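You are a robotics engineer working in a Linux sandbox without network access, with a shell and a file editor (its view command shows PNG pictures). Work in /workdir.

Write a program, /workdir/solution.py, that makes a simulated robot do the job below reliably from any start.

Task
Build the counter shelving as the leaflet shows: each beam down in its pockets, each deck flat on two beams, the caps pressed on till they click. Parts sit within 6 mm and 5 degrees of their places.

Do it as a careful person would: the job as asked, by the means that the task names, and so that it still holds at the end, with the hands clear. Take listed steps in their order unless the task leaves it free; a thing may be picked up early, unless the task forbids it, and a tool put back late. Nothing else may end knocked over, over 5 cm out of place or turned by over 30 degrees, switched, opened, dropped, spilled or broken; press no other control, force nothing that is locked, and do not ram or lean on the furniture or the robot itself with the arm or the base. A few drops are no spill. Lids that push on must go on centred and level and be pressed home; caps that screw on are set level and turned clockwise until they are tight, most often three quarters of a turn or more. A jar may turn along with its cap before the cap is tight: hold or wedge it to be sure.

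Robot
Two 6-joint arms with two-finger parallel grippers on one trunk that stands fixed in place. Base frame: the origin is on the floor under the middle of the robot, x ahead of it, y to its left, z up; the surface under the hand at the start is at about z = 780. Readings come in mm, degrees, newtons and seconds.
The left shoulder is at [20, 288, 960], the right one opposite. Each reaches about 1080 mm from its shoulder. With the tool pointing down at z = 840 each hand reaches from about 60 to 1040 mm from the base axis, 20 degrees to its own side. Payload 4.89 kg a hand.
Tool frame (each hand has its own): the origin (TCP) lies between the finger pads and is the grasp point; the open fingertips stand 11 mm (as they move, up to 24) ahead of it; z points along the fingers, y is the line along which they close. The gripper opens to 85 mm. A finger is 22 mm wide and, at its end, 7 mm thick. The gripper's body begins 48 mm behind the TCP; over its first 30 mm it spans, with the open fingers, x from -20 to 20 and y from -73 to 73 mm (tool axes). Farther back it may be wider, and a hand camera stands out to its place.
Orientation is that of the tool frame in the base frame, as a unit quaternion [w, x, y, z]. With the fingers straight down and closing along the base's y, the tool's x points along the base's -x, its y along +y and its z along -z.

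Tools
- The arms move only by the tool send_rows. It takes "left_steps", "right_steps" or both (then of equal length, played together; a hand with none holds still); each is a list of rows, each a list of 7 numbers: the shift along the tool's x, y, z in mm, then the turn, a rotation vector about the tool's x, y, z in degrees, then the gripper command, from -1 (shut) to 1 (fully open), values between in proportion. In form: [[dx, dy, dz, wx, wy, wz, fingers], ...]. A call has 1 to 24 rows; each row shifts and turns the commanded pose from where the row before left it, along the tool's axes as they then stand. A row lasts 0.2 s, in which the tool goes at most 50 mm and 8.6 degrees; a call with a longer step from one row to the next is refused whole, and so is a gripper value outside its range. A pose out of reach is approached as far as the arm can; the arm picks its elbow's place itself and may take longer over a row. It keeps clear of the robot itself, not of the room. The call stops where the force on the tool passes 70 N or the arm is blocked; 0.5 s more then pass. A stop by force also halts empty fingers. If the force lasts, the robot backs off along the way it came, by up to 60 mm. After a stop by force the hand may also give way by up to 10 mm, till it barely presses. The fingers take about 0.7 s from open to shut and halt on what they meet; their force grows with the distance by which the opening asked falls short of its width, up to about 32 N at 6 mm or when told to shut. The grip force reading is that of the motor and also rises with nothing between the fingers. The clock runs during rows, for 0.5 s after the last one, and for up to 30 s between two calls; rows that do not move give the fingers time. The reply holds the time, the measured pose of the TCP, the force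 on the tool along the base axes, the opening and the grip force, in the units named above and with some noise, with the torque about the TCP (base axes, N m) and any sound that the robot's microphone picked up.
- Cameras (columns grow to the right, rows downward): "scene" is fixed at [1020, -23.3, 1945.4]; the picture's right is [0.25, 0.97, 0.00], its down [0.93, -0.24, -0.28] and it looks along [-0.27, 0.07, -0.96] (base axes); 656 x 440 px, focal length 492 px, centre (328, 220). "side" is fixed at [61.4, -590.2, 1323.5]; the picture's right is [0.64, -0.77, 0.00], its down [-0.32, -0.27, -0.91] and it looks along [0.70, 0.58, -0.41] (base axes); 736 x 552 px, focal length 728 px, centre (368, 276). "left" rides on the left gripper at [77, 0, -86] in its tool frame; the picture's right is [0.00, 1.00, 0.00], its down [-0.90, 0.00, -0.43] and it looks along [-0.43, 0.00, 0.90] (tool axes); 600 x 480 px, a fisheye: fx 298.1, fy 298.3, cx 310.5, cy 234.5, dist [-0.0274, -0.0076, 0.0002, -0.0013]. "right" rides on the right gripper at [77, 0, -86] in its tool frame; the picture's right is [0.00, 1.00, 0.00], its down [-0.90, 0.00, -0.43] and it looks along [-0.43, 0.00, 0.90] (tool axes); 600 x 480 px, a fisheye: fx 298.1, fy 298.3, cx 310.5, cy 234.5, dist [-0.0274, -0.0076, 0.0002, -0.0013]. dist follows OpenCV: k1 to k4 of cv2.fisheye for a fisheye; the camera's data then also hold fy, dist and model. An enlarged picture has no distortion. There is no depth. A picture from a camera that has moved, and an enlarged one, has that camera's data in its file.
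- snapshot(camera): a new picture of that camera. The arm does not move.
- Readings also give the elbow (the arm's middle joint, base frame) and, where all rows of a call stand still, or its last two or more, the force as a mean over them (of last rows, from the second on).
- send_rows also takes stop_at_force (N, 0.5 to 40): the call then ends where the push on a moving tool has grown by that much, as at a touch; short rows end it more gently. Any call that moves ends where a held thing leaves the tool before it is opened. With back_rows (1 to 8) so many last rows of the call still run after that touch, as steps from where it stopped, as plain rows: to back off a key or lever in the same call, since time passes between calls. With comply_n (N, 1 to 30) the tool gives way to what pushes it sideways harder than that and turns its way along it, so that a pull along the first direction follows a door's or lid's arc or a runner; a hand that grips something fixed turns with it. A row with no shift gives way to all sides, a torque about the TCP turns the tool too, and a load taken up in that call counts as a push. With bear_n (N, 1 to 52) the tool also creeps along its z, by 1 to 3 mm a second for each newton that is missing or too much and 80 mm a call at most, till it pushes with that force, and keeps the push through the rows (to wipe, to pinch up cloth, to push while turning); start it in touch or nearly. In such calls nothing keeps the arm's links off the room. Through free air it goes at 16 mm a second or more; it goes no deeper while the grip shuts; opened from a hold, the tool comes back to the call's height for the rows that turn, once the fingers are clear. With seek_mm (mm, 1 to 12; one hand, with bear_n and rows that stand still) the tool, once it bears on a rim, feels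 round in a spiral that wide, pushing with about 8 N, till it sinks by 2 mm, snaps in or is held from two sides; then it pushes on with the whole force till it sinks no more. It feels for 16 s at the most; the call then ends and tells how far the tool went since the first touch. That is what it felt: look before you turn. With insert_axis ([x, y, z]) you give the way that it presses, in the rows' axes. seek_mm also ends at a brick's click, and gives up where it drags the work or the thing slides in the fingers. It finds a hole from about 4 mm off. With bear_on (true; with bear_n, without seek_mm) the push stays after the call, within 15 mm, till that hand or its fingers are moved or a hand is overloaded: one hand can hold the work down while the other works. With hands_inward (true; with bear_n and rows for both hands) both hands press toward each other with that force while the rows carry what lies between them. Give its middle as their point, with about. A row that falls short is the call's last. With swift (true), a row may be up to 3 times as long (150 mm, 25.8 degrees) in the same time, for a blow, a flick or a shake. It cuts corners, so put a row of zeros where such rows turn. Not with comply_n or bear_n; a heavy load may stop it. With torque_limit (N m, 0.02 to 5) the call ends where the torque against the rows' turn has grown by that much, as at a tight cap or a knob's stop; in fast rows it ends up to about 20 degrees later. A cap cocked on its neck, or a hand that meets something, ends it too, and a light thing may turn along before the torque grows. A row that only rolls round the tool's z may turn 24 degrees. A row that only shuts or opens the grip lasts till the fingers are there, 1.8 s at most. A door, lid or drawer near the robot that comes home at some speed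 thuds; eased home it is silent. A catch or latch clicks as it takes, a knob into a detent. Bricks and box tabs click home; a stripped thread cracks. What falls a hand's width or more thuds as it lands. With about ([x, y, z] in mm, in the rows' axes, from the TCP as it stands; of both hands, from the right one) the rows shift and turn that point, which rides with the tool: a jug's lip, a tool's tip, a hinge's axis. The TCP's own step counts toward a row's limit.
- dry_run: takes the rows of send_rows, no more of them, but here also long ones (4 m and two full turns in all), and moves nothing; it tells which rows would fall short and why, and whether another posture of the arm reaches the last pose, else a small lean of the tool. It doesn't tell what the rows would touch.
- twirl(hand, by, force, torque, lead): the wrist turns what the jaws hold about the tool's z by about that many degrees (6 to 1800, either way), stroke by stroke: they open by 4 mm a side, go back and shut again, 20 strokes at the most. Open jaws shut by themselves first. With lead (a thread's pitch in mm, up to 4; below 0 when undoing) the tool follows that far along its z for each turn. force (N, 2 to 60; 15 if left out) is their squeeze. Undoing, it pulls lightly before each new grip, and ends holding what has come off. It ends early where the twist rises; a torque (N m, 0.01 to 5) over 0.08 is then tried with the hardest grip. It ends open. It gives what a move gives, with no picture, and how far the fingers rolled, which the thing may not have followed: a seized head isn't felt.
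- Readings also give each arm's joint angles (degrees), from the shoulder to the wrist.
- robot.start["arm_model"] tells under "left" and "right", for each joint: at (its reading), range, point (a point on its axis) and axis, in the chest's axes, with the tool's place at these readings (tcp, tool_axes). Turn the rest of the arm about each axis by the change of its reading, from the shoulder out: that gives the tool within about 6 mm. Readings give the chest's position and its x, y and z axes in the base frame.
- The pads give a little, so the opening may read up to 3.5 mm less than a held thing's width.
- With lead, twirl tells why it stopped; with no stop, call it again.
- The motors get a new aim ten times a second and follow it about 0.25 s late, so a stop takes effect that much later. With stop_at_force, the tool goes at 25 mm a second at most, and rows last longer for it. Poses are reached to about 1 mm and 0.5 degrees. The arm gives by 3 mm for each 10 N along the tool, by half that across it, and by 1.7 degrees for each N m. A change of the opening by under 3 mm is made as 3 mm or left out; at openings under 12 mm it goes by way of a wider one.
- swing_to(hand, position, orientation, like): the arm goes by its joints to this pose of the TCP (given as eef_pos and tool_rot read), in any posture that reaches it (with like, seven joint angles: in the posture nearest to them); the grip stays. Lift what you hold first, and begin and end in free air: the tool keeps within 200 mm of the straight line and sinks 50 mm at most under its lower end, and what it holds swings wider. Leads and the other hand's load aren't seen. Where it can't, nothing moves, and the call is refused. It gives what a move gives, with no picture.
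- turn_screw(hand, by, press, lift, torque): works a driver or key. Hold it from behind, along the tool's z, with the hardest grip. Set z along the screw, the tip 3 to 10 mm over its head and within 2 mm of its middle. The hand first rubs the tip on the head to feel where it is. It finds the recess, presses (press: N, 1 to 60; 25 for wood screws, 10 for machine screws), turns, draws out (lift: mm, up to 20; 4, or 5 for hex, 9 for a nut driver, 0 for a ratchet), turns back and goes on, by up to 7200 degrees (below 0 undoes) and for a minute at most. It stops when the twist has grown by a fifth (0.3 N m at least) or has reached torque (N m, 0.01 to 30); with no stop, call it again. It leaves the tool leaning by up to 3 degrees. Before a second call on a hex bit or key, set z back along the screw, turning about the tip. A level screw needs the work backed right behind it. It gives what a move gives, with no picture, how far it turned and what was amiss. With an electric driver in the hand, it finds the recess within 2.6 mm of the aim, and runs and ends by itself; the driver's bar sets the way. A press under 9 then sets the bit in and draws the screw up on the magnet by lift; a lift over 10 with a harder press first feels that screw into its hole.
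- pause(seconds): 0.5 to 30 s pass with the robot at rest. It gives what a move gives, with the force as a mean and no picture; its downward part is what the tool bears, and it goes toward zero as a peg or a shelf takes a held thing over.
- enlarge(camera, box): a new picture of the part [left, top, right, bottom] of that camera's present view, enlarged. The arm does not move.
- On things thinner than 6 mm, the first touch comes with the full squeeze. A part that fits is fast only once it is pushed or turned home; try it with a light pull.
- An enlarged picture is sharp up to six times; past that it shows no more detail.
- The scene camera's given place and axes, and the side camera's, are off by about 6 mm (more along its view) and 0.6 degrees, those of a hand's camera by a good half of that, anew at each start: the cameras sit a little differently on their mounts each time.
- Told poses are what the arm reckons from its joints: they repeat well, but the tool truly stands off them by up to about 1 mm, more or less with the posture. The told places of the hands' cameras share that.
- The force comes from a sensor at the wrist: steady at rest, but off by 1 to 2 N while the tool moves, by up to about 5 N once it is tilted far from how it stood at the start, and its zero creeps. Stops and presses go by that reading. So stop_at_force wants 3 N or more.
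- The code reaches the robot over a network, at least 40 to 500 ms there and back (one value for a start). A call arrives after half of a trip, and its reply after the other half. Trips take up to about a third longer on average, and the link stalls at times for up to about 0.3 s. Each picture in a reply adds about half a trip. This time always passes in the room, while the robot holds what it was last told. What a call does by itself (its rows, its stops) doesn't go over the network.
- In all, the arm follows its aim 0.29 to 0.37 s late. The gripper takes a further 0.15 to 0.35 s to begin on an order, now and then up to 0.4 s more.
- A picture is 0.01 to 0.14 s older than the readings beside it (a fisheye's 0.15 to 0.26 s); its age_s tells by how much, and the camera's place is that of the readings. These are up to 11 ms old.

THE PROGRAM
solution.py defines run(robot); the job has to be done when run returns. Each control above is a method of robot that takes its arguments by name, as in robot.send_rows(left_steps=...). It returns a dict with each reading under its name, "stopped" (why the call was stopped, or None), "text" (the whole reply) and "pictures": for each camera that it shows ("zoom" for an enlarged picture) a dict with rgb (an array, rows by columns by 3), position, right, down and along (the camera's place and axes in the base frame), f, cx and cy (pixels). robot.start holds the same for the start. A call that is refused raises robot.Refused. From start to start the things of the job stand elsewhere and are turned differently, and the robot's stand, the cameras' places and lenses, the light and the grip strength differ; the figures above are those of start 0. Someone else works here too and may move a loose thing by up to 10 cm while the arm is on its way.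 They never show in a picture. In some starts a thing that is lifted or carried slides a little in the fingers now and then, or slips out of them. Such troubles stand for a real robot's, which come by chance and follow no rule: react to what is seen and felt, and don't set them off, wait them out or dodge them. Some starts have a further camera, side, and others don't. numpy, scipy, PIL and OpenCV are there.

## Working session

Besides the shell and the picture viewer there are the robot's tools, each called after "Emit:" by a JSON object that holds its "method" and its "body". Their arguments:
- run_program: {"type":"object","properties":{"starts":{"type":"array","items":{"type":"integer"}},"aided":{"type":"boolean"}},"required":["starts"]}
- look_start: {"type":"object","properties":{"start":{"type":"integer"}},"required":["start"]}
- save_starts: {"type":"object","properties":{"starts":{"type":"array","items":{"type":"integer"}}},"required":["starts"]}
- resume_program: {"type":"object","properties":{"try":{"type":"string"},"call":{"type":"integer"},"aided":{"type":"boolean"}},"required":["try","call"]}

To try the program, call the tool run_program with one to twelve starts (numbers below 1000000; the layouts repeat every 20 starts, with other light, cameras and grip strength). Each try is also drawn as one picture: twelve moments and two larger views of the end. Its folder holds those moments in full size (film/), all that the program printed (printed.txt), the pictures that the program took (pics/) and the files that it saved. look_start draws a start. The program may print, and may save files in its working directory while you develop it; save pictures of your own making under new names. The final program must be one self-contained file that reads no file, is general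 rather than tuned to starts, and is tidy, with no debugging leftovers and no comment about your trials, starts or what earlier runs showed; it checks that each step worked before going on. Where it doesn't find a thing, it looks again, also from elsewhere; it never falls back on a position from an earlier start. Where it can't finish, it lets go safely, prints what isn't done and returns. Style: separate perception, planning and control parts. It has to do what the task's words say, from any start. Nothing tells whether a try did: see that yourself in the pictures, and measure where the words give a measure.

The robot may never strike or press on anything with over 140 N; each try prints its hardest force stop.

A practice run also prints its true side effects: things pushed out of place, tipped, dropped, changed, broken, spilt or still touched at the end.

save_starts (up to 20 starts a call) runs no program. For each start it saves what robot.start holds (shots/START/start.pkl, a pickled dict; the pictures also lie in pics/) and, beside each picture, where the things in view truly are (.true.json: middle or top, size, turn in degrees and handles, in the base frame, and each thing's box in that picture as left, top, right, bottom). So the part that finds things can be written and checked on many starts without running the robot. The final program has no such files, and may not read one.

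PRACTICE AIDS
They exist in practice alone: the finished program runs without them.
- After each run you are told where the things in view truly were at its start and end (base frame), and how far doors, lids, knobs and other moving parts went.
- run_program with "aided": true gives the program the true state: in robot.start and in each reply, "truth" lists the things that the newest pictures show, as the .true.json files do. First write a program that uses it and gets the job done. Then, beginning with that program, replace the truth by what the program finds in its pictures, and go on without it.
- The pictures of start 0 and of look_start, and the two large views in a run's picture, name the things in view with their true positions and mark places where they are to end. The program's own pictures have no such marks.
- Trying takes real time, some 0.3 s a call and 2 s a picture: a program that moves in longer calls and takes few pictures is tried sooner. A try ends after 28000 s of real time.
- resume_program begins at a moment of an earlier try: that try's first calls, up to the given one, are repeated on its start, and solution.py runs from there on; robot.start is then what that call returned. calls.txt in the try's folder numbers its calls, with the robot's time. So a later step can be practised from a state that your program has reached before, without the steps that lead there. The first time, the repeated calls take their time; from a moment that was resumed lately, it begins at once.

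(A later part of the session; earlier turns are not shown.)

```bash
cd /workdir; cat src/h_plans.py
```

```text
# ---------------------------------------------------------------- planning: the scene and the places of the parts

TABLE = Shape("table", [block((BENCH_EDGE, 900), (-1300, 1300), (-400, -MAT_THICKNESS))])
TRUNK = Shape("trunk", [block((-200, 150), (-600, 600), (0, 830))])
ACROSS = rot(Z, 90)
LONGEST_LEVER = 70.0
COUNTS = {POST: 4, BEAM: 6, DECK: 3, CAP: 4}


class Scene:
    """What is known of the bench: the fixtures, the loose parts and the parts already built in."""

    def __init__(self, tray, stand, base):
        self.tray, self.stand, self.base = tray, stand, base
        self.table = Thing(TABLE, pose((*tray.at[:2], TABLE_Z + MAT_THICKNESS), tray.T[:3, :3]))
        self.loose, self.built, self.clutter = [], {}, None
        self.failures, self.unclicked, self.drag_goals = [], [], {}

    def things(self, *without):
        every = [self.tray, self.stand, self.base, *self.loose, *self.built.values()]
        return [thing for thing in every if thing and not any(thing is other for other in without)]

    def solids(self, *without):
        return Solids([self.table, Thing(TRUNK, np.eye(4)), *self.things(*without)], self.clutter)

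    def open_slots(self, *shapes):
        """The empty slots of the leaflet's first unfinished step, or of the first that takes one of these shapes."""
        steps = ([slot for slot in step if slot not in self.built and slot.shape in (shapes or COUNTS)] for step in leaflet())
        return next(filter(None, steps), [])

    def failure_cost(self, T):
        """Grows with each time that the hand has failed near this pose."""
        return sum(25 for distance, angle in (gap(T, F) for F in self.failures) if distance < 18 and angle < 22)

    def level_under(self, points):
        """Height of the mat or the table under points, or None if they aren't all well within one of them."""
        around = padded(points, 6) * (1, 1, 0) + (TABLE_Z + 4) * Z
        on_mat = Solids.distances(Thing(MATS, self.tray.T).planes(), around).min(1) <= 0
        if apply(inv(self.table.T), around)[:, 0].min() < BENCH_EDGE + 20 or on_mat.any() != on_mat.all():
            return None
        return TABLE_Z + MAT_THICKNESS * on_mat.all()

    def floats(self, part, *without):
        """Whether nothing that is known would bear a part in this pose."""
        return self.solids(*without).clearance(part.spheres() - (0, 0, 4, 0), 1) > -0.5

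    def shelving(self):
        return [self.base, *self.built.values()]

    def move_tray(self, T):
        change = T @ inv(self.tray.T)
        for thing in [self.tray, *(part for part in self.loose if self.level_under(part.at) != TABLE_Z)]:
            thing.T = change @ thing.T

    def move_shelving(self, T):
        change = T @ inv(self.base.T)
        for thing in self.shelving():
            thing.T = change @ thing.T

    def posts_of(self, slot):
        """The standing posts that carry what goes into a slot, by their own slots."""
        return {other: post for other, post in self.built.items() if other.shape is POST and slot.shape is not POST
                and slot.i in (0, other.i) and slot.j in (0, other.j)}

    def seat(self, slot):
        """The pose of a slot, with the lean that its posts have."""
        local, posts = slot.local, self.posts_of(slot)
        if posts:
            up = (slot.local[2, 3] - POST_LENGTH / 2) * Z
            leans = np.array([apply(inv(self.base.T) @ post.T, up) - apply(other.local, up) for other, post in posts.items()])
            skew = 0.0 if slot.j else -np.mean(leans[:, 0] * [other.j for other in posts]) / SOCKET_Y
            local = pose(local[:3, 3] + leans.mean(0), rot(Z, math.degrees(skew)) @ local[:3, :3])
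        return self.base.T @ local


class Slot:
    """The place of one part in the shelving. i tells front (-1) or rear (1), j right (-1) or left (1)."""

    def __init__(self, shape, i=0, j=0, level=0):
        self.shape, self.i, self.j, self.level = shape, i, j, level
        floor = POCKET_FLOOR + level * LEVEL_PITCH
        height = {POST: POST_LENGTH / 2, BEAM: floor + BEAM_HEIGHT / 2, DECK: floor + BEAM_HEIGHT,
                  CAP: POST_LENGTH + CAP_ROOF - CAP_HEIGHT / 2}[shape]
        self.local = pose((i * SOCKET_X, j * SOCKET_Y, height), ACROSS)

    def __eq__(self, other):
        return str(self) == str(other)

    def __hash__(self):
        return hash(str(self))

    def __str__(self):
        words = [("front", "", "rear")[self.i + 1], ("right", "", "left")[self.j + 1], self.shape.kind]
        return " ".join(word for word in words if word) + (f" of level {self.level + 1}" if self.shape in (BEAM, DECK) else "")

    def routes(self):
        """Ways in, as shifts from the seat in the base plate's axes: from free air, over a hover, to the seat."""
        top = POST_LENGTH + 35 - self.local[2, 3]
        if self.shape is POST:
            return [[75 * Z, 41 * Z, 0 * Z]]
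        if self.shape is DECK:
            return [[top * Z, 16 * Z, 0 * Z]]
        if self.shape is CAP:
            return [[65 * Z, 24 * Z, 0 * Z]]
        inward, over = -self.i * X, 26 * Z
        return [[36 * inward + max(top, 50) * Z, 36 * inward + over, 15 * inward + over, over, 0 * Z],
                [-70 * inward + over, -15 * inward + over, over, 0 * Z]]


def leaflet():
    """The steps in the leaflet's order; the slots of one step may be filled in any order."""
    corners = [(1, 1), (1, -1), (-1, 1), (-1, -1)]
    steps = [[Slot(POST, i, j) for i, j in corners]]
    for level in range(3):
        steps += [[Slot(BEAM, i, 0, level) for i in (1, -1)], [Slot(DECK, 0, 0, level)]]
    return steps + [[Slot(CAP, i, j) for i, j in corners]]


# ---------------------------------------------------------------- planning: grasps

class Grasp:
    """A tool pose in a part's frame. A skew grasp turns the part as the fingers shut, to end as held."""

    def __init__(self, T, width, cost, spot, held=None, opening=None):
        self.T, self.width, self.cost, self.spot = T, width, cost, spot
        self.held = inv(T) if held is None else held
        self.opening = opening or width + 16

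    def firm(self, part):
        """Whether the fingers can hold the part against its weight without letting it swing."""
        return part.shape is not POST or np.linalg.norm(part.T[:2, :3] @ self.spot) < LONGEST_LEVER

    def skewed(self, axis, degrees):
        about = pose(self.spot) @ pose(rotation=rot(axis, degrees)) @ pose(-self.spot)
        opening = self.opening + 24 * math.tan(math.radians(abs(degrees)))
        return Grasp(about @ self.T, self.width, self.cost + 10 + abs(degrees), self.spot, self.held, opening)


def held_grasp(arm):
    """The grasp that a hand has on its load, as last seen."""
    return Grasp(inv(arm.load.T), round(arm.width + 1), 0.0, None)


def pinches(closing, width, approaches, spots, bites, tilts, cost=0.0):
    """Grasps whose pads reach a bite (mm) beyond a spot, for each tilt in the plane of the pads."""
    for approach, spot, bite, tilt, roll in itertools.product(approaches, spots, bites, tilts, (1, -1)):
        z = rot(closing, tilt) @ approach
        tip = spot + (bite - 11 * abs(math.sin(math.radians(tilt)))) * approach
        yield Grasp(pose(tip - fingertip(width) * z, axes_zy(z, roll * closing)), width,
                    cost + 0.6 * (max(bites) - bite) + 0.15 * min(np.linalg.norm(spot), 80) + 0.03 * abs(tilt), spot)


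def both(*values):
    return sorted({sign * value for value in values for sign in (1, -1)})


@functools.lru_cache(None)
def grasps_of(shape):
    if shape is POST:
        spots, tilts = [z * Z for z in (-116, -100, -84, -28, -19, -10, 47, 56, 65, 117)], both(0, 15, 30, 42, 54)
        grasps = [*pinches(X, 20, (Y, -Y), spots, (5, 10), tilts),
                  *pinches(Y, 14, (X, -X), spots + [z * Z for z in (-55, 0, 20, 95)], (3, 9), tilts),
                  *pinches(Y, 14, [-Z], [125 * Z], [30], both(0, 15, 30, 45))]
    elif shape is BEAM:
        spots = [x * X for x in both(0, 12, 24, 45, 70)]
        grasps = [*pinches(Y, 8, [-Z], spots, (1, 7), both(0, 12, 24, 40)),
                  *pinches(Y, 8, [Z], spots, (1, 7), both(0, 24)),
                  *pinches(Z, 22, (Y, -Y), spots, (2.5, 7), both(0, 12, 24), 10)]
    elif shape is DECK:
        grasps = [*pinches(X, 5, [-Z], [(0, y, 17) for y in both(0, 12, 24)], [9], both(0, 10, 20, 32, 45))]
    else:
        tilts = both(0, 15, 30, 45)
        grasps = [*pinches(Y, 20, (Z, -Z), [0 * Z], [5], tilts), *pinches(Y, 20, (X, -X), [0 * Z], (3, 9), tilts),
                  *pinches(X, 26, (Z, -Z), [0 * Z], [5], tilts, 2), *pinches(X, 26, (Y, -Y), [0 * Z], [6], tilts, 2),
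                  *pinches(Z, 18, (X, -X, Y, -Y), [0 * Z], [6], tilts, 8)]
    own = Solids([Thing(shape, np.eye(4))])
    return [g for g in grasps if own.clearance(moved(g.T, hand_spheres(g.width + 4))) > 1.2]


@functools.lru_cache(None)
def skew_grasps_of(shape):
    if shape is not POST:
        return []
    skews = [g.skewed(axis, degrees) for g in grasps_of(shape) for degrees in both(15) if abs(g.spot[2]) < LONGEST_LEVER
             for axis in (Z, np.cross(Z, g.T[:3, 1]))]
    own = Solids([Thing(shape, np.eye(4))])
    return [g for g in skews if own.clearance(moved(g.T, hand_spheres(round(g.opening)))) > 2.5]


SIGHTS = {POST: [(0, 0, -132)], BEAM: [(s * 98, 0, -14) for s in (-1, 1)],
          DECK: [(s * 84, t * 40, -8) for s in (-1, 1) for t in (-1, 1)], CAP: [(0, 0, -22)]}


@functools.lru_cache(None)
def sight_cost(shape, grasp):
    """Nothing if the hand's camera sees where the held part meets its seat."""
    points = apply(grasp.held, SIGHTS[shape])
    local = apply(inv(CAMERA_MOUNT), points)
    off = np.degrees(np.arctan2(np.linalg.norm(local[:, :2] * (0.8, 1), axis=1), local[:, 2]))
    off[Solids([Thing(hand_shape(grasp.width), np.eye(4))]).hide(CAMERA_MOUNT[:3, 3], points)] = 90
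    return float(np.clip(2 * (off.min() - 36), 0, 20))


class Pick:
    """A way to take a part: the arm, the grasp, the fingers' opening, and the tool's ways to it and out with it.

    A part that is wedged isn't lifted, but only pulled free."""

    def __init__(self, arm, part, grasp, opening, cost):
        self.arm, self.part, self.grasp, self.opening, self.cost = arm, part, grasp, opening, cost
        self.back = self.lifts = self.pull = None

    @property
    def T(self):
        return self.part.T @ self.grasp.T


class Placing:
    """A way to put a held part down: the part's poses along the route, and the slot if it has one."""

    def __init__(self, poses, cost, slot=None):
        self.poses, self.cost, self.slot = poses, cost, slot


def comfort_cost(q, kinematics):
    """Grows as a posture nears a joint's end, the stretched elbow or the wrist's dead point."""
    margin = np.minimum(q - kinematics.LOW, kinematics.HIGH - q)
    margin[4] = min(margin[4], q[4] - 14)
    return float(np.maximum(12 - margin, 0).sum())


def room_cost(room):
    return 1.5 * max(7 - room, 0) + 4 * max(2.5 - room, 0) if room > 0.5 else math.inf


RESTING = {POST: [(rot(X, s * 90), 7.0) for s in (1, -1)] + [(rot(Y, s * 90), 22.0) for s in (1, -1)],
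           BEAM: [(np.eye(3), 11.0)] + [(rot(X, s * 90), 4.0) for s in (1, -1)], DECK: [(np.eye(3), DECK_CLEAT)],
           CAP: [(np.eye(3), 9.0)] + [(rot(axis, s * 90), height) for axis, height in ((X, 10.0), (Y, 13.0)) for s in (1, -1)]}


class Planner:
    """Chooses grasps and routes for one part among the other things of the scene."""

    def __init__(self, scene, part, arms):
        self.scene, self.part, self.arms, self.slots = scene, part, arms, scene.open_slots(part.shape)
        self.solids, self.fixed = scene.solids(part), scene.solids(part, *scene.loose)
        self.near = Solids([t for t in scene.things(part) if t is not scene.tray] + [Thing(FITTINGS, scene.tray.T)], scene.clutter)
        self.floor = Solids([scene.table, Thing(MATS, scene.tray.T)])
        self.insertions = {}

    def supposing(self, T):
        """The same planner, were the part to lie at another pose."""
        other = copy.copy(self)
        other.part = Thing(self.part.shape, T)
        return other

    def space(self, arm, opening, load=None):
        return Space(arm.kinematics, self.solids, arm.parked_other, opening, load)

    def hand(self, opening):
        return hand_spheres(round(opening))

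    def hand_room(self, T, opening):
        """The hand's clearance, where a finger's width over the table is as good as plenty."""
        hand = moved(T, self.hand(opening))
        low = self.floor.clearance(hand, 10)
        return min(self.near.clearance(hand, 10), 10 if low > 1 else low - 1)

    def reachable(self, grasps):
        """Yields a pick for each grasp that an arm can reach and shut."""
        for grasp in grasps:
            T = self.part.T @ grasp.T
            if T[2, 2] > 0.1 or T[2, 3] - 100 * T[2, 2] < TABLE_Z + 40 or not grasp.firm(self.part):
                continue
            postures = [(arm, arm.kinematics.posture(T)) for arm in self.arms]
            postures = [(arm, q) for arm, q in postures if q is not None]
            shut = self.hand_room(T, grasp.width) if postures else -1
            if shut > 0.5:
                cost, opening = min((room_cost(min(shut, self.hand_room(T, grasp.opening - less))) + 1.5 * less, grasp.opening - less)
                                    for less in (0, 8))
                cost += grasp.cost + 8 * max(0.6 + T[2, 2], 0) + self.scene.failure_cost(T)
                yield from (Pick(arm, self.part, grasp, opening, cost + comfort_cost(q, arm.kinematics)) for arm, q in postures if cost < 1e3)

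    def picks(self, grasps):
        return sorted(self.reachable(grasps), key=lambda pick: pick.cost)

    def complete(self, pick):
        """Finds the way to the grasp and the way out with the part. Tells whether there are such."""
        if pick.lifts is None:
            space, T = self.space(pick.arm, pick.opening), pick.T
            within = np.eye(3) - np.outer(T[:3, 1], T[:3, 1])
            ways = [unit(within @ side - T[:3, 2]) for side in (0 * Z, Z, 0.6 * T[:3, 0], -0.6 * T[:3, 0])]
            backs = (far * way for far in (70, 35) for way in ways)
            pick.back = next((back for back in backs if self.passable(space, [T, shifted(T, back)], pick.opening, 0.5)), None)
            pick.lifts = [] if pick.back is None else self.way_out(pick, self.solids)
            if pick.back is not None and not pick.lifts:
                pick.lifts, pick.cost = self.way_out(pick, self.fixed), pick.cost + 40
        return bool(pick.lifts)

    def passable(self, space, poses, opening, need):
        """Whether the arm can follow straight lines through tool poses with that much room for the hand."""
        for A, B in zip(poses, poses[1:]):
            postures = space.line(A, B, 12.0)
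            if postures is None or min(space.arm_room(q) for q in postures[::3] + postures[-1:]) < 3:
                return False
            if any(self.hand_room(blend(A, B, t), opening) < need for t in np.linspace(0, 1, len(postures))):
                return False
        return True

    def way_out(self, pick, obstacles):
        """Tool poses that bring the part from where it lies, past the obstacles, into free air."""
        T, grasp = pick.T, pick.grasp
        load = Thing(self.part.shape, grasp.held)
        space, body = self.space(pick.arm, grasp.width, load), moved(T, load.spheres())
        need, clutter = min(obstacles.clearance(body), 0) - 1.0, self.scene.clutter
        berth = np.minimum(clutter.gaps(body), 12) - 4
        if need < -9:
            return []

        @functools.lru_cache(None)
        def clear(a, b):
            shifts = np.linspace((*a, 0), (*b, 0), 2 + int(math.dist(a, b) / 8))[:0:-1]
            return all(obstacles.clearance(body + shift, 5) > need and (clutter.gaps(body + shift) > berth).all() for shift in shifts)

        home = unit((pick.arm.shoulder - T[:3, 3]) * (1, 1, 0))
        along = (T @ grasp.held)[:3, :3] @ LENGTHS.get(self.part.shape, X)
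        along = along * np.sign(along @ (T[:3, 3] - (T @ grasp.held)[:3, 3] - 100 * T[:3, 2]))
        routes = [[60 * Z], [15 * Z, 60 * Z + 25 * home], [10 * Z, 50 * Z + 60 * home]]
        for far in (30, 70, 120, 180, 250):
            for way in (along, home, -Y, Y, unit(home - Y), unit(home + Y)):
                routes += [[up * Z, up * Z + far * way, 60 * Z + far * way + 20 * home] for up in (4, 18, 45)]
        for route in routes:
            poses, corners = [shifted(T, shift) for shift in route], [(0, 0, 0), *map(tuple, route)]
            if all(map(clear, corners, corners[1:])) and space.load_room(poses[-1], 10) > 8 \
                    and self.passable(space, [T, *poses], grasp.width, 0.3):
                pick.cost += 0.04 * np.linalg.norm(route[-1])
                return poses
        return []

    def placing(self, arm, grasp, poses, cost, slot=None):
        """The placing through these poses of the part, if hand and arm have room for it; else None."""
        tools, opening = [P @ inv(grasp.held) for P in poses], grasp.width + 12
        space = self.space(arm, opening)
        q = space.posture(tools[-1])
        room = -1 if q is None else self.hand_room(tools[-1], opening)
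        if room < 1 or not self.passable(space, tools, grasp.width, 2.0 if slot else 0.5):
            return None
        if not self.passable(space, [tools[-1], tools[-1] @ pose(-30 * Z)], opening, 1):
            return None
        return Placing(poses, cost + room_cost(room) + comfort_cost(q, arm.kinematics) + self.scene.failure_cost(tools[-1]), slot)

    def insertion(self, arm, grasp):
        """The best way to build the part in with this grasp, or None."""
        if (arm, grasp) not in self.insertions:
            found = []
            for rank, slot in enumerate(self.slots):
                seat = self.scene.seat(slot)
                for symmetry, route in itertools.product(slot.shape.symmetries, slot.routes()):
                    poses = [shifted(seat, self.scene.base.T[:3, :3] @ shift) @ symmetry for shift in route]
                    found.append(self.placing(arm, grasp, poses, 7 * rank + sight_cost(slot.shape, grasp), slot))
            self.insertions[arm, grasp] = min(filter(None, found), key=lambda placing: placing.cost, default=None)
        return self.insertions[arm, grasp]

    def direct(self, grasps, limit=np.inf):
        """The best pick whose grasp also builds the part in, with the cost of both, or None."""
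        best = None
        for pick in self.picks(grasps):
            if pick.cost + sight_cost(self.part.shape, pick.grasp) < limit:
                placing = self.insertion(pick.arm, pick.grasp)
                if placing and pick.cost + placing.cost < limit and self.complete(pick) and pick.cost + placing.cost < limit:
                    best, limit = pick, pick.cost + placing.cost
        return best and (limit, best)

    def free_places(self):
        """The poses in which the part can rest elsewhere: first those with much room around, the nearest first."""
        shape, shelving, found = self.part.shape, Solids(self.scene.shelving()), []
        middle = self.scene.tray.at[1]
        for spot in sheet((560, 940), (middle - 700, middle + 700), 45):
            if self.near.clearance(np.array([[*spot[:2], TABLE_Z + 16, 6.0]])) < 8:
                continue
            for (R, height), yaw in itertools.product(RESTING[shape], range(0, 360, 30)):
                T = pose(spot + height * Z, rot(Z, yaw) @ R)
                level = self.scene.level_under(apply(T, shape.solids[0]))
                if level:
                    body = moved(shifted(T, level * Z), shape.spheres[::3])
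                    room = min(self.near.clearance(body, 26), shelving.clearance(body, 78) / 3)
                    if room > 9:
                        found.append((np.linalg.norm((spot - self.part.at)[:2]) - 25 * room + 15 * height, shifted(T, level * Z)))
        return [T for _, T in sorted(found, key=lambda place: place[0])]

    def put_downs(self, arm, grasp, drop=0.0):
        """Yields ways to lay the part down with this grasp."""
        placings = (self.placing(arm, grasp, [shifted(T, 45 * Z), shifted(T, drop * Z)], 0.0) for T in self.free_places)
        return (placing for placing in placings if placing and placing.cost < 15)

    def staging(self, arm, grasp):
        """The put-down after which the part is best taken again to be built in, or None."""
        best, lowest = None, np.inf
        for count, placing in enumerate(itertools.islice(self.put_downs(arm, grasp), 0, 200, 5)):
            plan = self.supposing(placing.poses[-1]).direct(grasps_of(self.part.shape), min(lowest, 70))
            cost = plan[0] if plan else 100 - 20 * placing.poses[-1][2, 2]
            if cost < lowest:
                best, lowest = placing, cost
            if lowest < 25 + 2 * count:
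                break
        return best or next(self.put_downs(arm, grasp, 6.0), None)

    def removal(self, grasps):
        """The best pick after which the part can be laid down elsewhere, with its cost, or None."""
        picks = (pick for pick in self.picks(grasps)[:50] if any(self.put_downs(pick.arm, pick.grasp)) and self.complete(pick))
        return min(((pick.cost, pick) for pick in itertools.islice(picks, 5)), key=lambda option: option[0], default=None)
```

```bash
cd /workdir; cat src/h_shifts.py; cat tmp/dev.py tmp/build.sh tmp/e41.py tmp/w18.py
```

```text
# ---------------------------------------------------------------- planning: drawing a part within reach

PRESS_SPOTS = {POST: [z * Z for z in both(0, 25, 50, 75, 95, 112)], BEAM: [x * X for x in both(0, 35, 70)], CAP: [0 * Z], DECK: []}
PUSH_SPOTS = {POST: [z * Z for z in both(0, 38, 75, 113)], BEAM: [x * X for x in both(0, 70)], CAP: [0 * Z],
              DECK: [(0, y, 20) for y in both(0, 24)] + [(x, y, 2) for x in both(0, 55) for y in both(28)]}
POCKET_SPOTS = [(x, 0, z + LEVEL_PITCH * k) for x in both(17) for z in (-62, -50) for k in range(3)]
END_SPOTS = [(x, 0, z) for x in both(5) for z in both(118)]
GYRATION = {POST: 110.0, BEAM: 80.0, DECK: 70.0, CAP: 12.0}
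FINGERTIP_CORNERS = np.vstack([box(11, 6.6, (fingertip(0),) * 2), box(7.5, 12.5, (fingertip(0) - 6,) * 2)])
DRAG_STEP = 15.0


class Drag:
    """A way to move a part along with the hand's tip, pressed on its top or set against its side."""

    def __init__(self, arm, part, tools, end, pressed, goals):
        self.arm, self.part, self.tools, self.end, self.pressed, self.goals, self.cost = arm, part, tools, end, pressed, goals, 0.0


def trailed(part, contact, step, count):
    """Yields the poses of a part that is drawn along by one point, step by step."""
    T, local = part.T, apply(inv(part.T), contact)
    for _ in range(count):
        point = apply(T, local)
        lever = (point - T[:3, 3]) * (1, 1, 0)
        turn = math.degrees(np.cross(lever, step)[2] / (GYRATION[part.shape] ** 2 + lever @ lever))
        T = pose(point + step, rot(Z, turn)) @ pose(-point) @ T
        yield T


class DragPlanner(Planner):
    """Finds how the shut fingertips can draw a part that no grasp can lift toward a place where one can."""

    tips, presses = FINGERTIP_CORNERS, True

    def marks(self, T):
        corners = self.part.shape.solids[0]
        return apply(T, corners[[0, 7]])[:, :2].ravel()

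    def goals(self, poses):
        """The marks of poses, and a toll for lying far out."""
        return np.array([self.marks(T) for T in poses]), np.array([0.8 * max(T[0, 3] - 960, 0) for T in poses])

    def remaining(self, T, goals):
        marks, tolls = goals
        return np.sort(np.linalg.norm(marks - self.marks(T), axis=1) / math.sqrt(2) + tolls)[:4].mean()

    def blocked(self, obstacles):
        """A test of whether the part, moved to another pose, runs into the obstacles or comes close to the clutter."""
        spheres, clutter = self.part.shape.spheres[::1 + len(self.part.shape.spheres) // 90], self.scene.clutter
        start = moved(self.part.T, spheres)
        slope = np.ptp(np.sort(apply(self.part.T, self.part.shape.solids[0])[:, 2])[:4])
        rise = (slope > 3) * min(slope, MAT_THICKNESS) * Z
        least, berth = np.minimum(obstacles.gaps(start), 0) - 3, np.minimum(clutter.gaps(start), 25) - 5
        return lambda T: (obstacles.gaps(moved(shifted(T, rise), spheres)) < least).any() or (clutter.gaps(moved(T, spheres)) < berth).any()

    def handy_poses(self, side):
        """The nearest poses to its left (1) or right (-1) from which the part can be lifted with ease."""
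        part, blocked = self.part, self.blocked(self.fixed)
        grasps = [g for g in grasps_of(part.shape) if (part.T @ g.T)[2, 2] < -0.5 and g.firm(part)]
        grasps = sorted(grasps, key=lambda g: g.cost)[:90]
        poses = [pose(part.at + shift * (1, side, 1), rot(Z, yaw) @ part.T[:3, :3])
                 for shift in sheet((-320, 160), (0, 440), 40) for yaw in range(-120, 121, 20)]
        poses.sort(key=lambda T: self.remaining(part.T, self.goals([T])))

        def handy(T):
            shares = np.linspace(1, 0, 2 + int(gap(part.T, T)[0] / 10), endpoint=False)
            if blocked(T) or blocked(shifted(T, 45 * Z)) or any(blocked(blend(part.T, T, t)) for t in (0.5, 0.25, *shares)):
                return False
            if self.fixed.clearance(Thing(part.shape, T).spheres() + (0, 0, 5, 0), 3) < 2:
                return False
            there = self.supposing(T)
            easy = (pick for pick in there.reachable(grasps) if pick.cost - pick.grasp.cost < 3 and self.hand_room(shifted(pick.T, 40 * Z), pick.opening) > 9)
            return any(there.complete(pick) and len(pick.lifts) < 3 for pick in itertools.islice(easy, 3))

        return list(itertools.islice(filter(handy, poses[:1200]), 12))

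    def contacts(self, fine):
        """The points of the part's surface that it may be taken by, each with the way into the surface."""
        part, found = self.part, {}
        level = [sign * unit(axis * (1, 1, 0)) for axis in part.T[:3, :3].T if abs(axis[2]) < 0.5 for sign in (1, -1)]
        down = [-Z] * self.presses
        rays = [*itertools.product(PRESS_SPOTS[part.shape], down), *itertools.product(PUSH_SPOTS[part.shape], level)]
        if fine and part.shape is POST:
            lengthwise = [way for way in level if abs(way @ part.T[:3, 2]) > 0.7]
            rays += [*itertools.product(POCKET_SPOTS + END_SPOTS, down), *itertools.product(POCKET_SPOTS, lengthwise)]
        for spot, way in rays:
            outside = apply(part.T, spot) - 35 * way
            depth = Solids([part]).entry(outside, way[None])[0]
            if depth < 35:
                found[tuple(np.round(np.r_[(outside + depth * way) / 8, way]))] = outside + depth * way, way
        return list(found.values())

    def attitudes(self, bearing, way, fine):
        """Ways to hold the tool for a contact that lies at this bearing from the shoulder, each with its cost."""
        choices = (range(-100, 101, 5), (13, 18, 23, 28, 35, 44, 55), both(0, 25, 50, 70, 90)) if fine else \
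            (range(-90, 91, 15), (18, 27, 38, 52, 70), both(15, 45, 75))
        for swing, pitch, roll in itertools.product(*choices):
            yield 0.1 * (abs(roll) + abs(pitch - 45)), rot(Z, bearing + swing) @ rot(Y, pitch + 90) @ rot(Z, roll + 180)

    def touches(self, arm, contact, way, fine):
        """Tool poses that set the tip on a point of the surface, each with its cost and the pose just before it."""
        outward, own, pressed, hand = contact - arm.shoulder, Solids([self.part]), way[2] < 0, self.hand(0)
        front = hand[spatial.distance.cdist(hand[:, :3], self.tips).min(1) < 62]
        for cost, R in self.attitudes(math.degrees(math.atan2(outward[1], outward[0])), way, fine):
            tips = self.tips @ R.T
            T = before = pose(contact - tips[tips[:, 2].argmin()] - 3.0 * (not pressed) * Z, R)
            if arm.kinematics.posture(T) is None or self.hand_room(shifted(T, -20 * way), 0) < -15:
                continue
            if not pressed:
                backs = np.arange(0, 50, 4.0)
                gaps = own.gaps((moved(T, front) - backs[:, None, None] * np.r_[way, 0]).reshape(-1, 4)).reshape(len(backs), -1).min(1)
                T, before = (shifted(T, -backs[np.argmax(gaps > least)] * way) for least in (-1.0, 4.0))
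            q = arm.kinematics.posture(before)
            room = -1 if q is None or q[2] < 10 else self.hand_room(before, 0)
            if room > 2 and own.clearance(moved(before, hand), 5) > (-1.5 if pressed else 3.5) and self.space(arm, 0).arm_room(q) > 4:
                yield cost + 2 * room_cost(room) + comfort_cost(q, arm.kinematics) + self.scene.failure_cost(before), arm, before, T

    def ploughing(self):
        """What it costs to move the part from one pose to the next, for shoving other parts, above all away from the arms."""
        others = Solids([other for other in self.scene.loose if other is not self.part])
        spheres = self.part.shape.spheres[::1 + len(self.part.shape.spheres) // 90]
        least = np.minimum(others.gaps(moved(self.part.T, spheres)), 4) - 2
        outward = unit(min(((self.part.at - arm.shoulder) * (1, 1, 0) for arm in self.arms), key=np.linalg.norm))

        def toll(before, after):
            shoving = spheres[others.gaps(moved(after, spheres)) < least, :3]
            return 6 + 4 * max(((apply(after, shoving) - apply(before, shoving)) @ outward).max(), 0) if len(shoving) else 0
        return toll

    def strokes(self, contact, way, goals):
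        """Straight draws of one point that bring the part nearer to the goals: the cost, step, count and end pose."""
        blocked, ploughing, start = self.blocked(self.fixed), self.ploughing(), self.remaining(self.part.T, goals)
        for bearing in range(0, 360, 15):
            step, toll, best, before = DRAG_STEP * rot(Z, bearing) @ X, 0.0, 5.0, self.part.T
            lever = (contact - self.part.at) @ unit(step)
            for count, T in enumerate(trailed(self.part, contact, step, 14), 1):
                gain = start - self.remaining(T, goals)
                glancing = not way[2] and angle_between(T[:3, :3] @ self.part.T[:3, :3].T @ way, step) > 33
                if gain < best - 25 or glancing or blocked(T):
                    break
                toll, before = toll + ploughing(before, T) + 0.01 * max(-lever, 0), T
                if gain - toll > best:
                    best = gain - toll
                    yield 0.7 * start - best * (0.75 if way[2] else 1), step, count, T

    def unwedging(self):
        """For a post that is pinched between the tray's holders: the pick that pulls it free lengthwise, with its cost."""
        part, fittings = self.part, Solids([Thing(FITTINGS, self.scene.tray.T)])

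        def room(shift):
            return fittings.clearance(moved(shifted(part.T, shift), part.shape.spheres))

        if part.shape is not POST or abs(part.T[2, 2]) > 0.3 or not -4 < max(room(d * part.T[:3, 0] + 3 * Z) for d in range(-4, 5)) < 0.3:
            return None
        pulls = (sign * far * unit(part.T[:3, 2] * (1, 1, 0)) for far in range(6, 60, 2) for sign in (1, -1))
        pull = next((pull for pull in pulls if room(pull) > 4), None)
        for pick in self.picks(grasps_of(POST)) if pull is not None else ():
            self.complete(pick)
            if pick.back is not None and self.passable(self.space(pick.arm, pick.opening), [pick.T, shifted(pick.T, pull)], pick.opening, 1):
                pick.pull, pick.lifts = pull, []
                return pick.cost + 45, pick
        return None

    def new_goals(self):
        return [self.goals(poses) for poses in map(self.handy_poses, (1, -1)) if poses]

    def drag(self, fine=False, mover=None):
        """The draw that gains most, with its cost, or None. It keeps to the goals of the last one while that gains."""
        mover, earlier = mover or self, self.scene.drag_goals.get(self.part)
        return earlier and mover.drag_toward([earlier], fine) or mover.drag_toward(self.new_goals, fine)

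    def drag_toward(self, choices, fine):
        options = []
        for contact, way in self.contacts(fine) if choices else ():
            strokes = [(cost, goals, *rest) for goals in choices for cost, *rest in self.strokes(contact, way, goals)]
            touches = sorted((touch for arm in self.arms if strokes for touch in self.touches(arm, contact, way, fine)), key=lambda touch: touch[0])
            options += [(0.6 * awkward + cost, way[2] < 0, *touch, *stroke)
                        for cost, *stroke in strokes for awkward, *touch in touches[:4] + touches[4::1 + len(touches) // 8]]
        for cost, pressed, arm, before, T, goals, step, count, end in sorted(options, key=lambda option: option[0]):
            # At the limit of reach, what is pushed farther off can't be fetched back.
            if fine and not pressed and step @ (T[:3, 3] - arm.shoulder) > 0 and self.remaining(end, goals) > 60:
                continue
            tools = [before] + [shifted(T, k * step) for k in range(1, count + 1)]
            q = arm.kinematics.posture(tools[-1])
            if q is not None and q[2] > 10 and self.hand_room(tools[-1], 0) > 2 \
                    and self.passable(self.space(arm, 0), [shifted(before, 12 * Z), before, tools[-1], shifted(tools[-1], 12 * Z)], 0, 2):
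                return cost, Drag(arm, self.part, tools, end, pressed, goals)
        return None


class HookPlanner(DragPlanner):
    """Finds how the far end of a held beam can draw a part that lies beyond the fingertips."""

    presses = False

    def __init__(self, scene, part, arm, held):
        super().__init__(scene, part, [arm])
        end = math.copysign(1, held[:3, 0] @ held[:3, 3])
        self.length, self.tips = end * held[:3, 0], apply(held, block((98.5 * end,) * 2, (-1.5, 1.5), (-11, 8)))
        self.spheres = np.vstack([hand_spheres(8), moved(held, BEAM.spheres)])

    def hand(self, opening):
        return self.spheres

    def attitudes(self, bearing, way, fine):
        """A beam that slopes too little rides over the part, and one pushed edgewise swings in the fingers."""
        for swing, pitch, roll in itertools.product(range(-105, 106, 15), (22, 36, 50, 70), range(0, 360, 30)):
            R = rot(Z, bearing + swing) @ rot(Y, pitch + 90) @ rot(Z, roll) @ axes_zy(self.length, Y).T
            along = R @ self.length
            if angle_between(along, -way) > 35:
                yield 25 * abs(unit(np.cross(along, way)) @ R[:, 1]) + 15 * max(-along @ way, 0), R


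HOOK_GRASPS = [grasp for end in (1, -1) for grasp in pinches(Y, 8, [-Z], [72 * end * X], [8], [end * tilt for tilt in (15, 38, 58)])]


# ---------------------------------------------------------------- planning: the next move

def next_move(scene, arms, parts):
    """What is best done next with one of these parts: a pick to build it in or to lay it elsewhere, or a drag; or None."""
    planners = [DragPlanner(scene, part, arms) for part in parts]

    def direct(planner):
        # Beams that lie on their side suit only some of the slots, so they are used when they can be.
        plan = planner.direct(grasps_of(planner.part.shape))
        return plan and (plan[0] - 30 * (planner.part.shape is BEAM and planner.part.T[2, 2] < 0.7), plan[1])

    def removal(planner):
        shape = planner.part.shape
        plan = planner.removal(grasps_of(shape)) or planner.removal(skew_grasps_of(shape))
        return plan and (plan[0] + 45, plan[1])

    def drag(planner):
        plan = planner.drag()
        return plan and (90 + 0.01 * plan[0], plan[1])

    pulls = {planner: planner.unwedging() for planner in planners}
    planners = [planner for planner in planners if not pulls[planner]]
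    cost, move = min(filter(None, pulls.values()), key=lambda plan: plan[0], default=(np.inf, None))
    for kind, least in ((direct, 0), (removal, 50), (drag, 95)):
        if cost > least:
            cost, move = min([(cost, move), *filter(None, map(kind, planners))], key=lambda plan: plan[0])
    if move:
        move.cost = cost
    return move


def hook_pick(scene, arms, part):
    """The best pick of a beam by its end with which the part can then be drawn nearer, or None."""
    planner, drags, best = DragPlanner(scene, part, arms), {}, (np.inf, None)
    for fetcher in (Planner(scene, beam, arms) for beam in scene.loose if beam.shape is BEAM):
        for pick in fetcher.picks(HOOK_GRASPS):
            hold = pick.arm, *np.round(pick.grasp.held[:3, 3])
            if hold not in drags:
                drags[hold] = planner.drag(True, HookPlanner(scene, part, pick.arm, pick.grasp.held))
            if drags[hold] and drags[hold][0] + pick.cost < best[0] and fetcher.complete(pick):
                best = drags[hold][0] + pick.cost, pick
    return best[1]


def in_the_way(scene, parts):
    """The other loose parts that lie close to these."""
    wanted = Solids(parts)
    return [other for other in scene.loose if other not in parts and wanted.clearance(other.spheres()) < 25]


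def fingertip_press(scene, arms, point):
    """The arm and the tool pose that best set the shut fingertips on a point from above, or None."""
    options = []
    for arm, yaw in itertools.product(arms, range(0, 360, 30)):
        T = pose(point + fingertip(0) * Z, rot(Z, yaw) @ rot(Y, 180))
        q, above = arm.kinematics.posture(T), arm.kinematics.posture(shifted(T, 9 * Z))
        if q is not None and above is not None and Space(arm.kinematics, scene.solids(), arm.parked_other, 0).room(above) > 5:
            options.append((comfort_cost(q, arm.kinematics) + 0.01 * sweep(arm.resting, q) + scene.failure_cost(T), arm, T))
    return min(options, key=lambda option: option[0])[1:] if options else None


def tray_hold(scene, arm, point, way):
    """The tool pose with which a hand best holds the tray down against a pull on a point, or None."""
    spots = [spot for spot in apply(scene.tray.T, sheet((-40, 260), (-420, 420), 20)) if scene.level_under(spot) == TABLE_Z + MAT_THICKNESS]
    spots.sort(key=lambda spot: np.linalg.norm(np.cross(spot - point, unit(way))) + 0.1 * math.dist(spot, point))
    return next((press[1] for press in (fingertip_press(scene, [arm], spot) for spot in spots) if press), None)


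import pickle, os, time
LOG = []
def _fmt(v):
    if isinstance(v, np.ndarray) and v.ndim == 0: v = float(v)
    if isinstance(v, np.ndarray) and v.shape == (4, 4): return _fmt(np.r_[v[:3, 3], turn_of(v[:3, :3])])
    if isinstance(v, (np.ndarray, list, tuple)): return '[' + ' '.join(_fmt(x) for x in v) + ']'
    if isinstance(v, (float, np.floating)): return f'{v:.2f}' if abs(v) < 10 else f'{v:.1f}'
    return str(v)
RIG = []
def log(*a):
    with open('log.txt', 'a') as f:
        f.write((f'c{RIG[0].ncall} p{RIG[0].npic} t{RIG[0].reply["time_s"]:.0f} ' if RIG else '') + ' '.join(_fmt(x) for x in a) + '\n')
_init, _call, _pic = Rig.__init__, Rig.call, Rig.picture
def _i(s, robot):
    s.ncall = s.npic = 0
    _init(s, robot); RIG[:] = [s]
def _c(s, control, **k):
    s.ncall += 1; r = _call(s, control, **k)
    extra = [l[:130] for l in r['text'].split('\n') if not l.startswith(('time_s', 'left', 'right', 'chest')) and 'as much as was asked' not in l]
    if extra: log('   reply', extra, [k for k in r if not k.startswith(('time_s', 'left', 'right', 'chest', 'stopped', 'text', 'pictures'))])
    return r
def _p(s, name, crop):
    s.ncall += 1; s.npic += 1; v = _pic(s, name, crop)
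    pickle.dump((name, v.opening, [b.T for b in v.blockers], [a.width for a in s.arms.values()], JOB and JOB[0].scene and brief(JOB[0])), open(f'v{s.npic:03d}.pkl', 'wb'))
    return v
JOB = []
def brief(job):
    sc = job.scene
    return {'things': [t and (t.shape.kind, t.T) for t in [sc.tray, sc.stand, sc.base] + sc.loose], 'built': [((s.shape.kind, s.i, s.j, s.level), t.T) for s, t in sc.built.items()],
            'held': [(a.load.shape.kind, a.held().T) for a in job.arms if a.load]}
_jinit = Job.__init__
def _j(s, rig): _jinit(s, rig); JOB[:] = [s]
Job.__init__ = _j
Rig.__init__, Rig.call, Rig.picture = _i, _c, _p
SHAPES = {s.kind: s for s in (POST, BEAM, DECK, CAP, BASE, TRAY, STAND)}
def dump(rig, scene, name='state.pkl', clutter=False):
    pickle.dump({'cams': {n: (c.correction, c.table_tone) for n, c in rig.cameras.items()},
                 'things': [t and (t.shape.kind, t.T) for t in [scene.tray, scene.stand, scene.base] + scene.loose],
                 'built': [((s.shape.kind, s.i, s.j, s.level), t.T) for s, t in scene.built.items()],
                 'clutter': scene.clutter.distance.astype(np.float16) if clutter else None}, open(name, 'wb'))
def restore(rig, name, first=None):
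    d = pickle.load(open(name, 'rb'))
    for n, (c, t) in d['cams'].items():
        if rig and n in rig.cameras: rig.cameras[n].correction, rig.cameras[n].table_tone = c, t
    th = [t and Thing(SHAPES[t[0]], t[1]) for t in d['things']]
    sc = Scene(*th[:3]); sc.loose = th[3:]
    for t in sc.loose:
        if t.shape is BEAM and t.T[2, 2] < -0.7: pass
    sc.clutter = Clutter.__new__(Clutter)
    sc.clutter.distance = (pickle.load(open(first, 'rb')) if first else d)['clutter'].astype(np.float32); sc.clutter.taken = sc.clutter.distance < 0; sc.clutter.leave_out(sc.things())
    sc.built = {Slot(SHAPES[k], i, j, l): Thing(SHAPES[k], T) for (k, i, j, l), T in d['built']}
    for t in sc.things(): t.T = pose(t.at, Rotation.from_matrix(t.T[:3, :3]).as_matrix())
    return sc
def resumed(robot, name):
    import json
    first = pickle.load(open('/workdir/shots/0/start.pkl', 'rb')); d = '/workdir/runs/' + name + '/pics/000_'; d = d if os.path.exists(d + 'left.json') else sorted(__import__('glob').glob('/workdir/runs/*_' + name.split('_')[1] + '/pics/000_left.json'))[-1][:-9]
    st = dict(robot.pause(seconds=0.5)); st['arm_model'] = robot.start.get('arm_model', first['arm_model'])
    st['pictures'] = {n: dict(json.load(open(d + n + '.json')), rgb=cv2.imread(d + n + '.png')) for n in ('left', 'right', 'scene')}
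    robot.start = st
    return Rig(robot)
def checkpoint(job):
    if not job.scene or any(a.load for a in job.arms): return
    n = len(job.scene.built); dump(job.rig, job.scene, f'state_c{job.rig.ncall}.pkl', True); log('CHECKPOINT built', n, 'real', round(time.time() - T0), 'cpu', round(time.process_time()), 'MB', __import__('resource').getrusage(0).ru_maxrss // 1024)
T0 = time.time()
def resume_job(robot, name, call):
    job = Job(resumed(robot, name)); job.lookout.scene = restore(job.rig, f'/workdir/runs/{name}/state_c{call}.pkl'); job.rig.ncall = call + 1; return job
#!/bin/bash
# usage: build.sh extra.py ...   (concatenates src + extras into solution.py)
cd /workdir; cat src/*.py "$@" > solution.py; python3 -m py_compile solution.py
def run(robot):
    job = resume_job(robot, '030_start105', 99); lo, h = job.lookout, job.handler; arm = job.rig.arms['right']
    part = min((t for t in job.scene.loose if t.shape is POST), key=lambda t: t.at[1])
    lo.inspect(part, arm)
    pl = Planner(job.scene, part, [arm]); picks = pl.picks(grasps_of(POST))
    for p in picks[:8]: log('pick', p.grasp.T, p.cost, pl.complete(p), p.back)
    pick = next(p for p in picks if p.back is not None and p.grasp.width == 20)
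    h.travel(arm, shifted(pick.T, pick.back), pick.opening); lo.glance(part, arm); T = pick.T
    arm.reach(shifted(T, 28 * unit(pick.back)), 14.0); arm.reach(T, 5.0, stop_at_force=6); arm.set_opening(0)
    log('shut', arm.width, arm.force); S = arm.aim; P0 = arm.T[:3, 3]; along = part.T[:3, 2]
    for d in range(3, 31, 3):
        st = arm.straight(shifted(S, d * along), 3.0, 2)
        log('along', d, st, arm.T[:3, 3] - P0, arm.force, arm.width)
        if st or np.linalg.norm(arm.force) > 45 or (arm.T[:3, 3] - P0) @ along > 14: break
    lo.pictures_of(arm, padded(part.spheres()[:, :3], 20))
    S = arm.T
    for d in range(3, 31, 3):
        st = arm.straight(shifted(S, d * Z), 3.0, 2)
        log('up', d, st, arm.T[:3, 3] - P0, arm.force, arm.reading('wrist_torque'), arm.width)
        if st or np.linalg.norm(arm.force) > 45: break
    lo.pictures_of(arm, padded(part.spheres()[:, :3], 20))
from replay import *
sc,cams=state('030_start105',99); p=min((t for t in sc.loose if t.shape is POST), key=lambda t: t.at[1]); T0=p.T
fit_=Solids([Thing(FITTINGS,sc.tray.T)])
for d in(0,8,12,16,20,25,30,-30,-40,-50):
    p.T=T0@pose(d*Z); pl=Planner(sc,p,ARMS); picks=pl.picks(grasps_of(POST))
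    print(d,'fit gap',round(fit_.clearance(p.spheres()),1),'clutter',[round(sc.clutter.gaps(p.spheres()+(0,0,h,0)).min(),1) for h in(0,15,30,45,60)],len(picks),sorted({k.grasp.spot[2] for k in picks}),[len(k.lifts) for k in picks[:6] if pl.complete(k) or 1],flush=True)
    m=next_move(sc,ARMS,[p]); print('   ',m and (type(m).__name__,m.cost,m.grasp.T[:3,3].round(1) if isinstance(m,Pick) else say(Thing(POST,m.end))))
```

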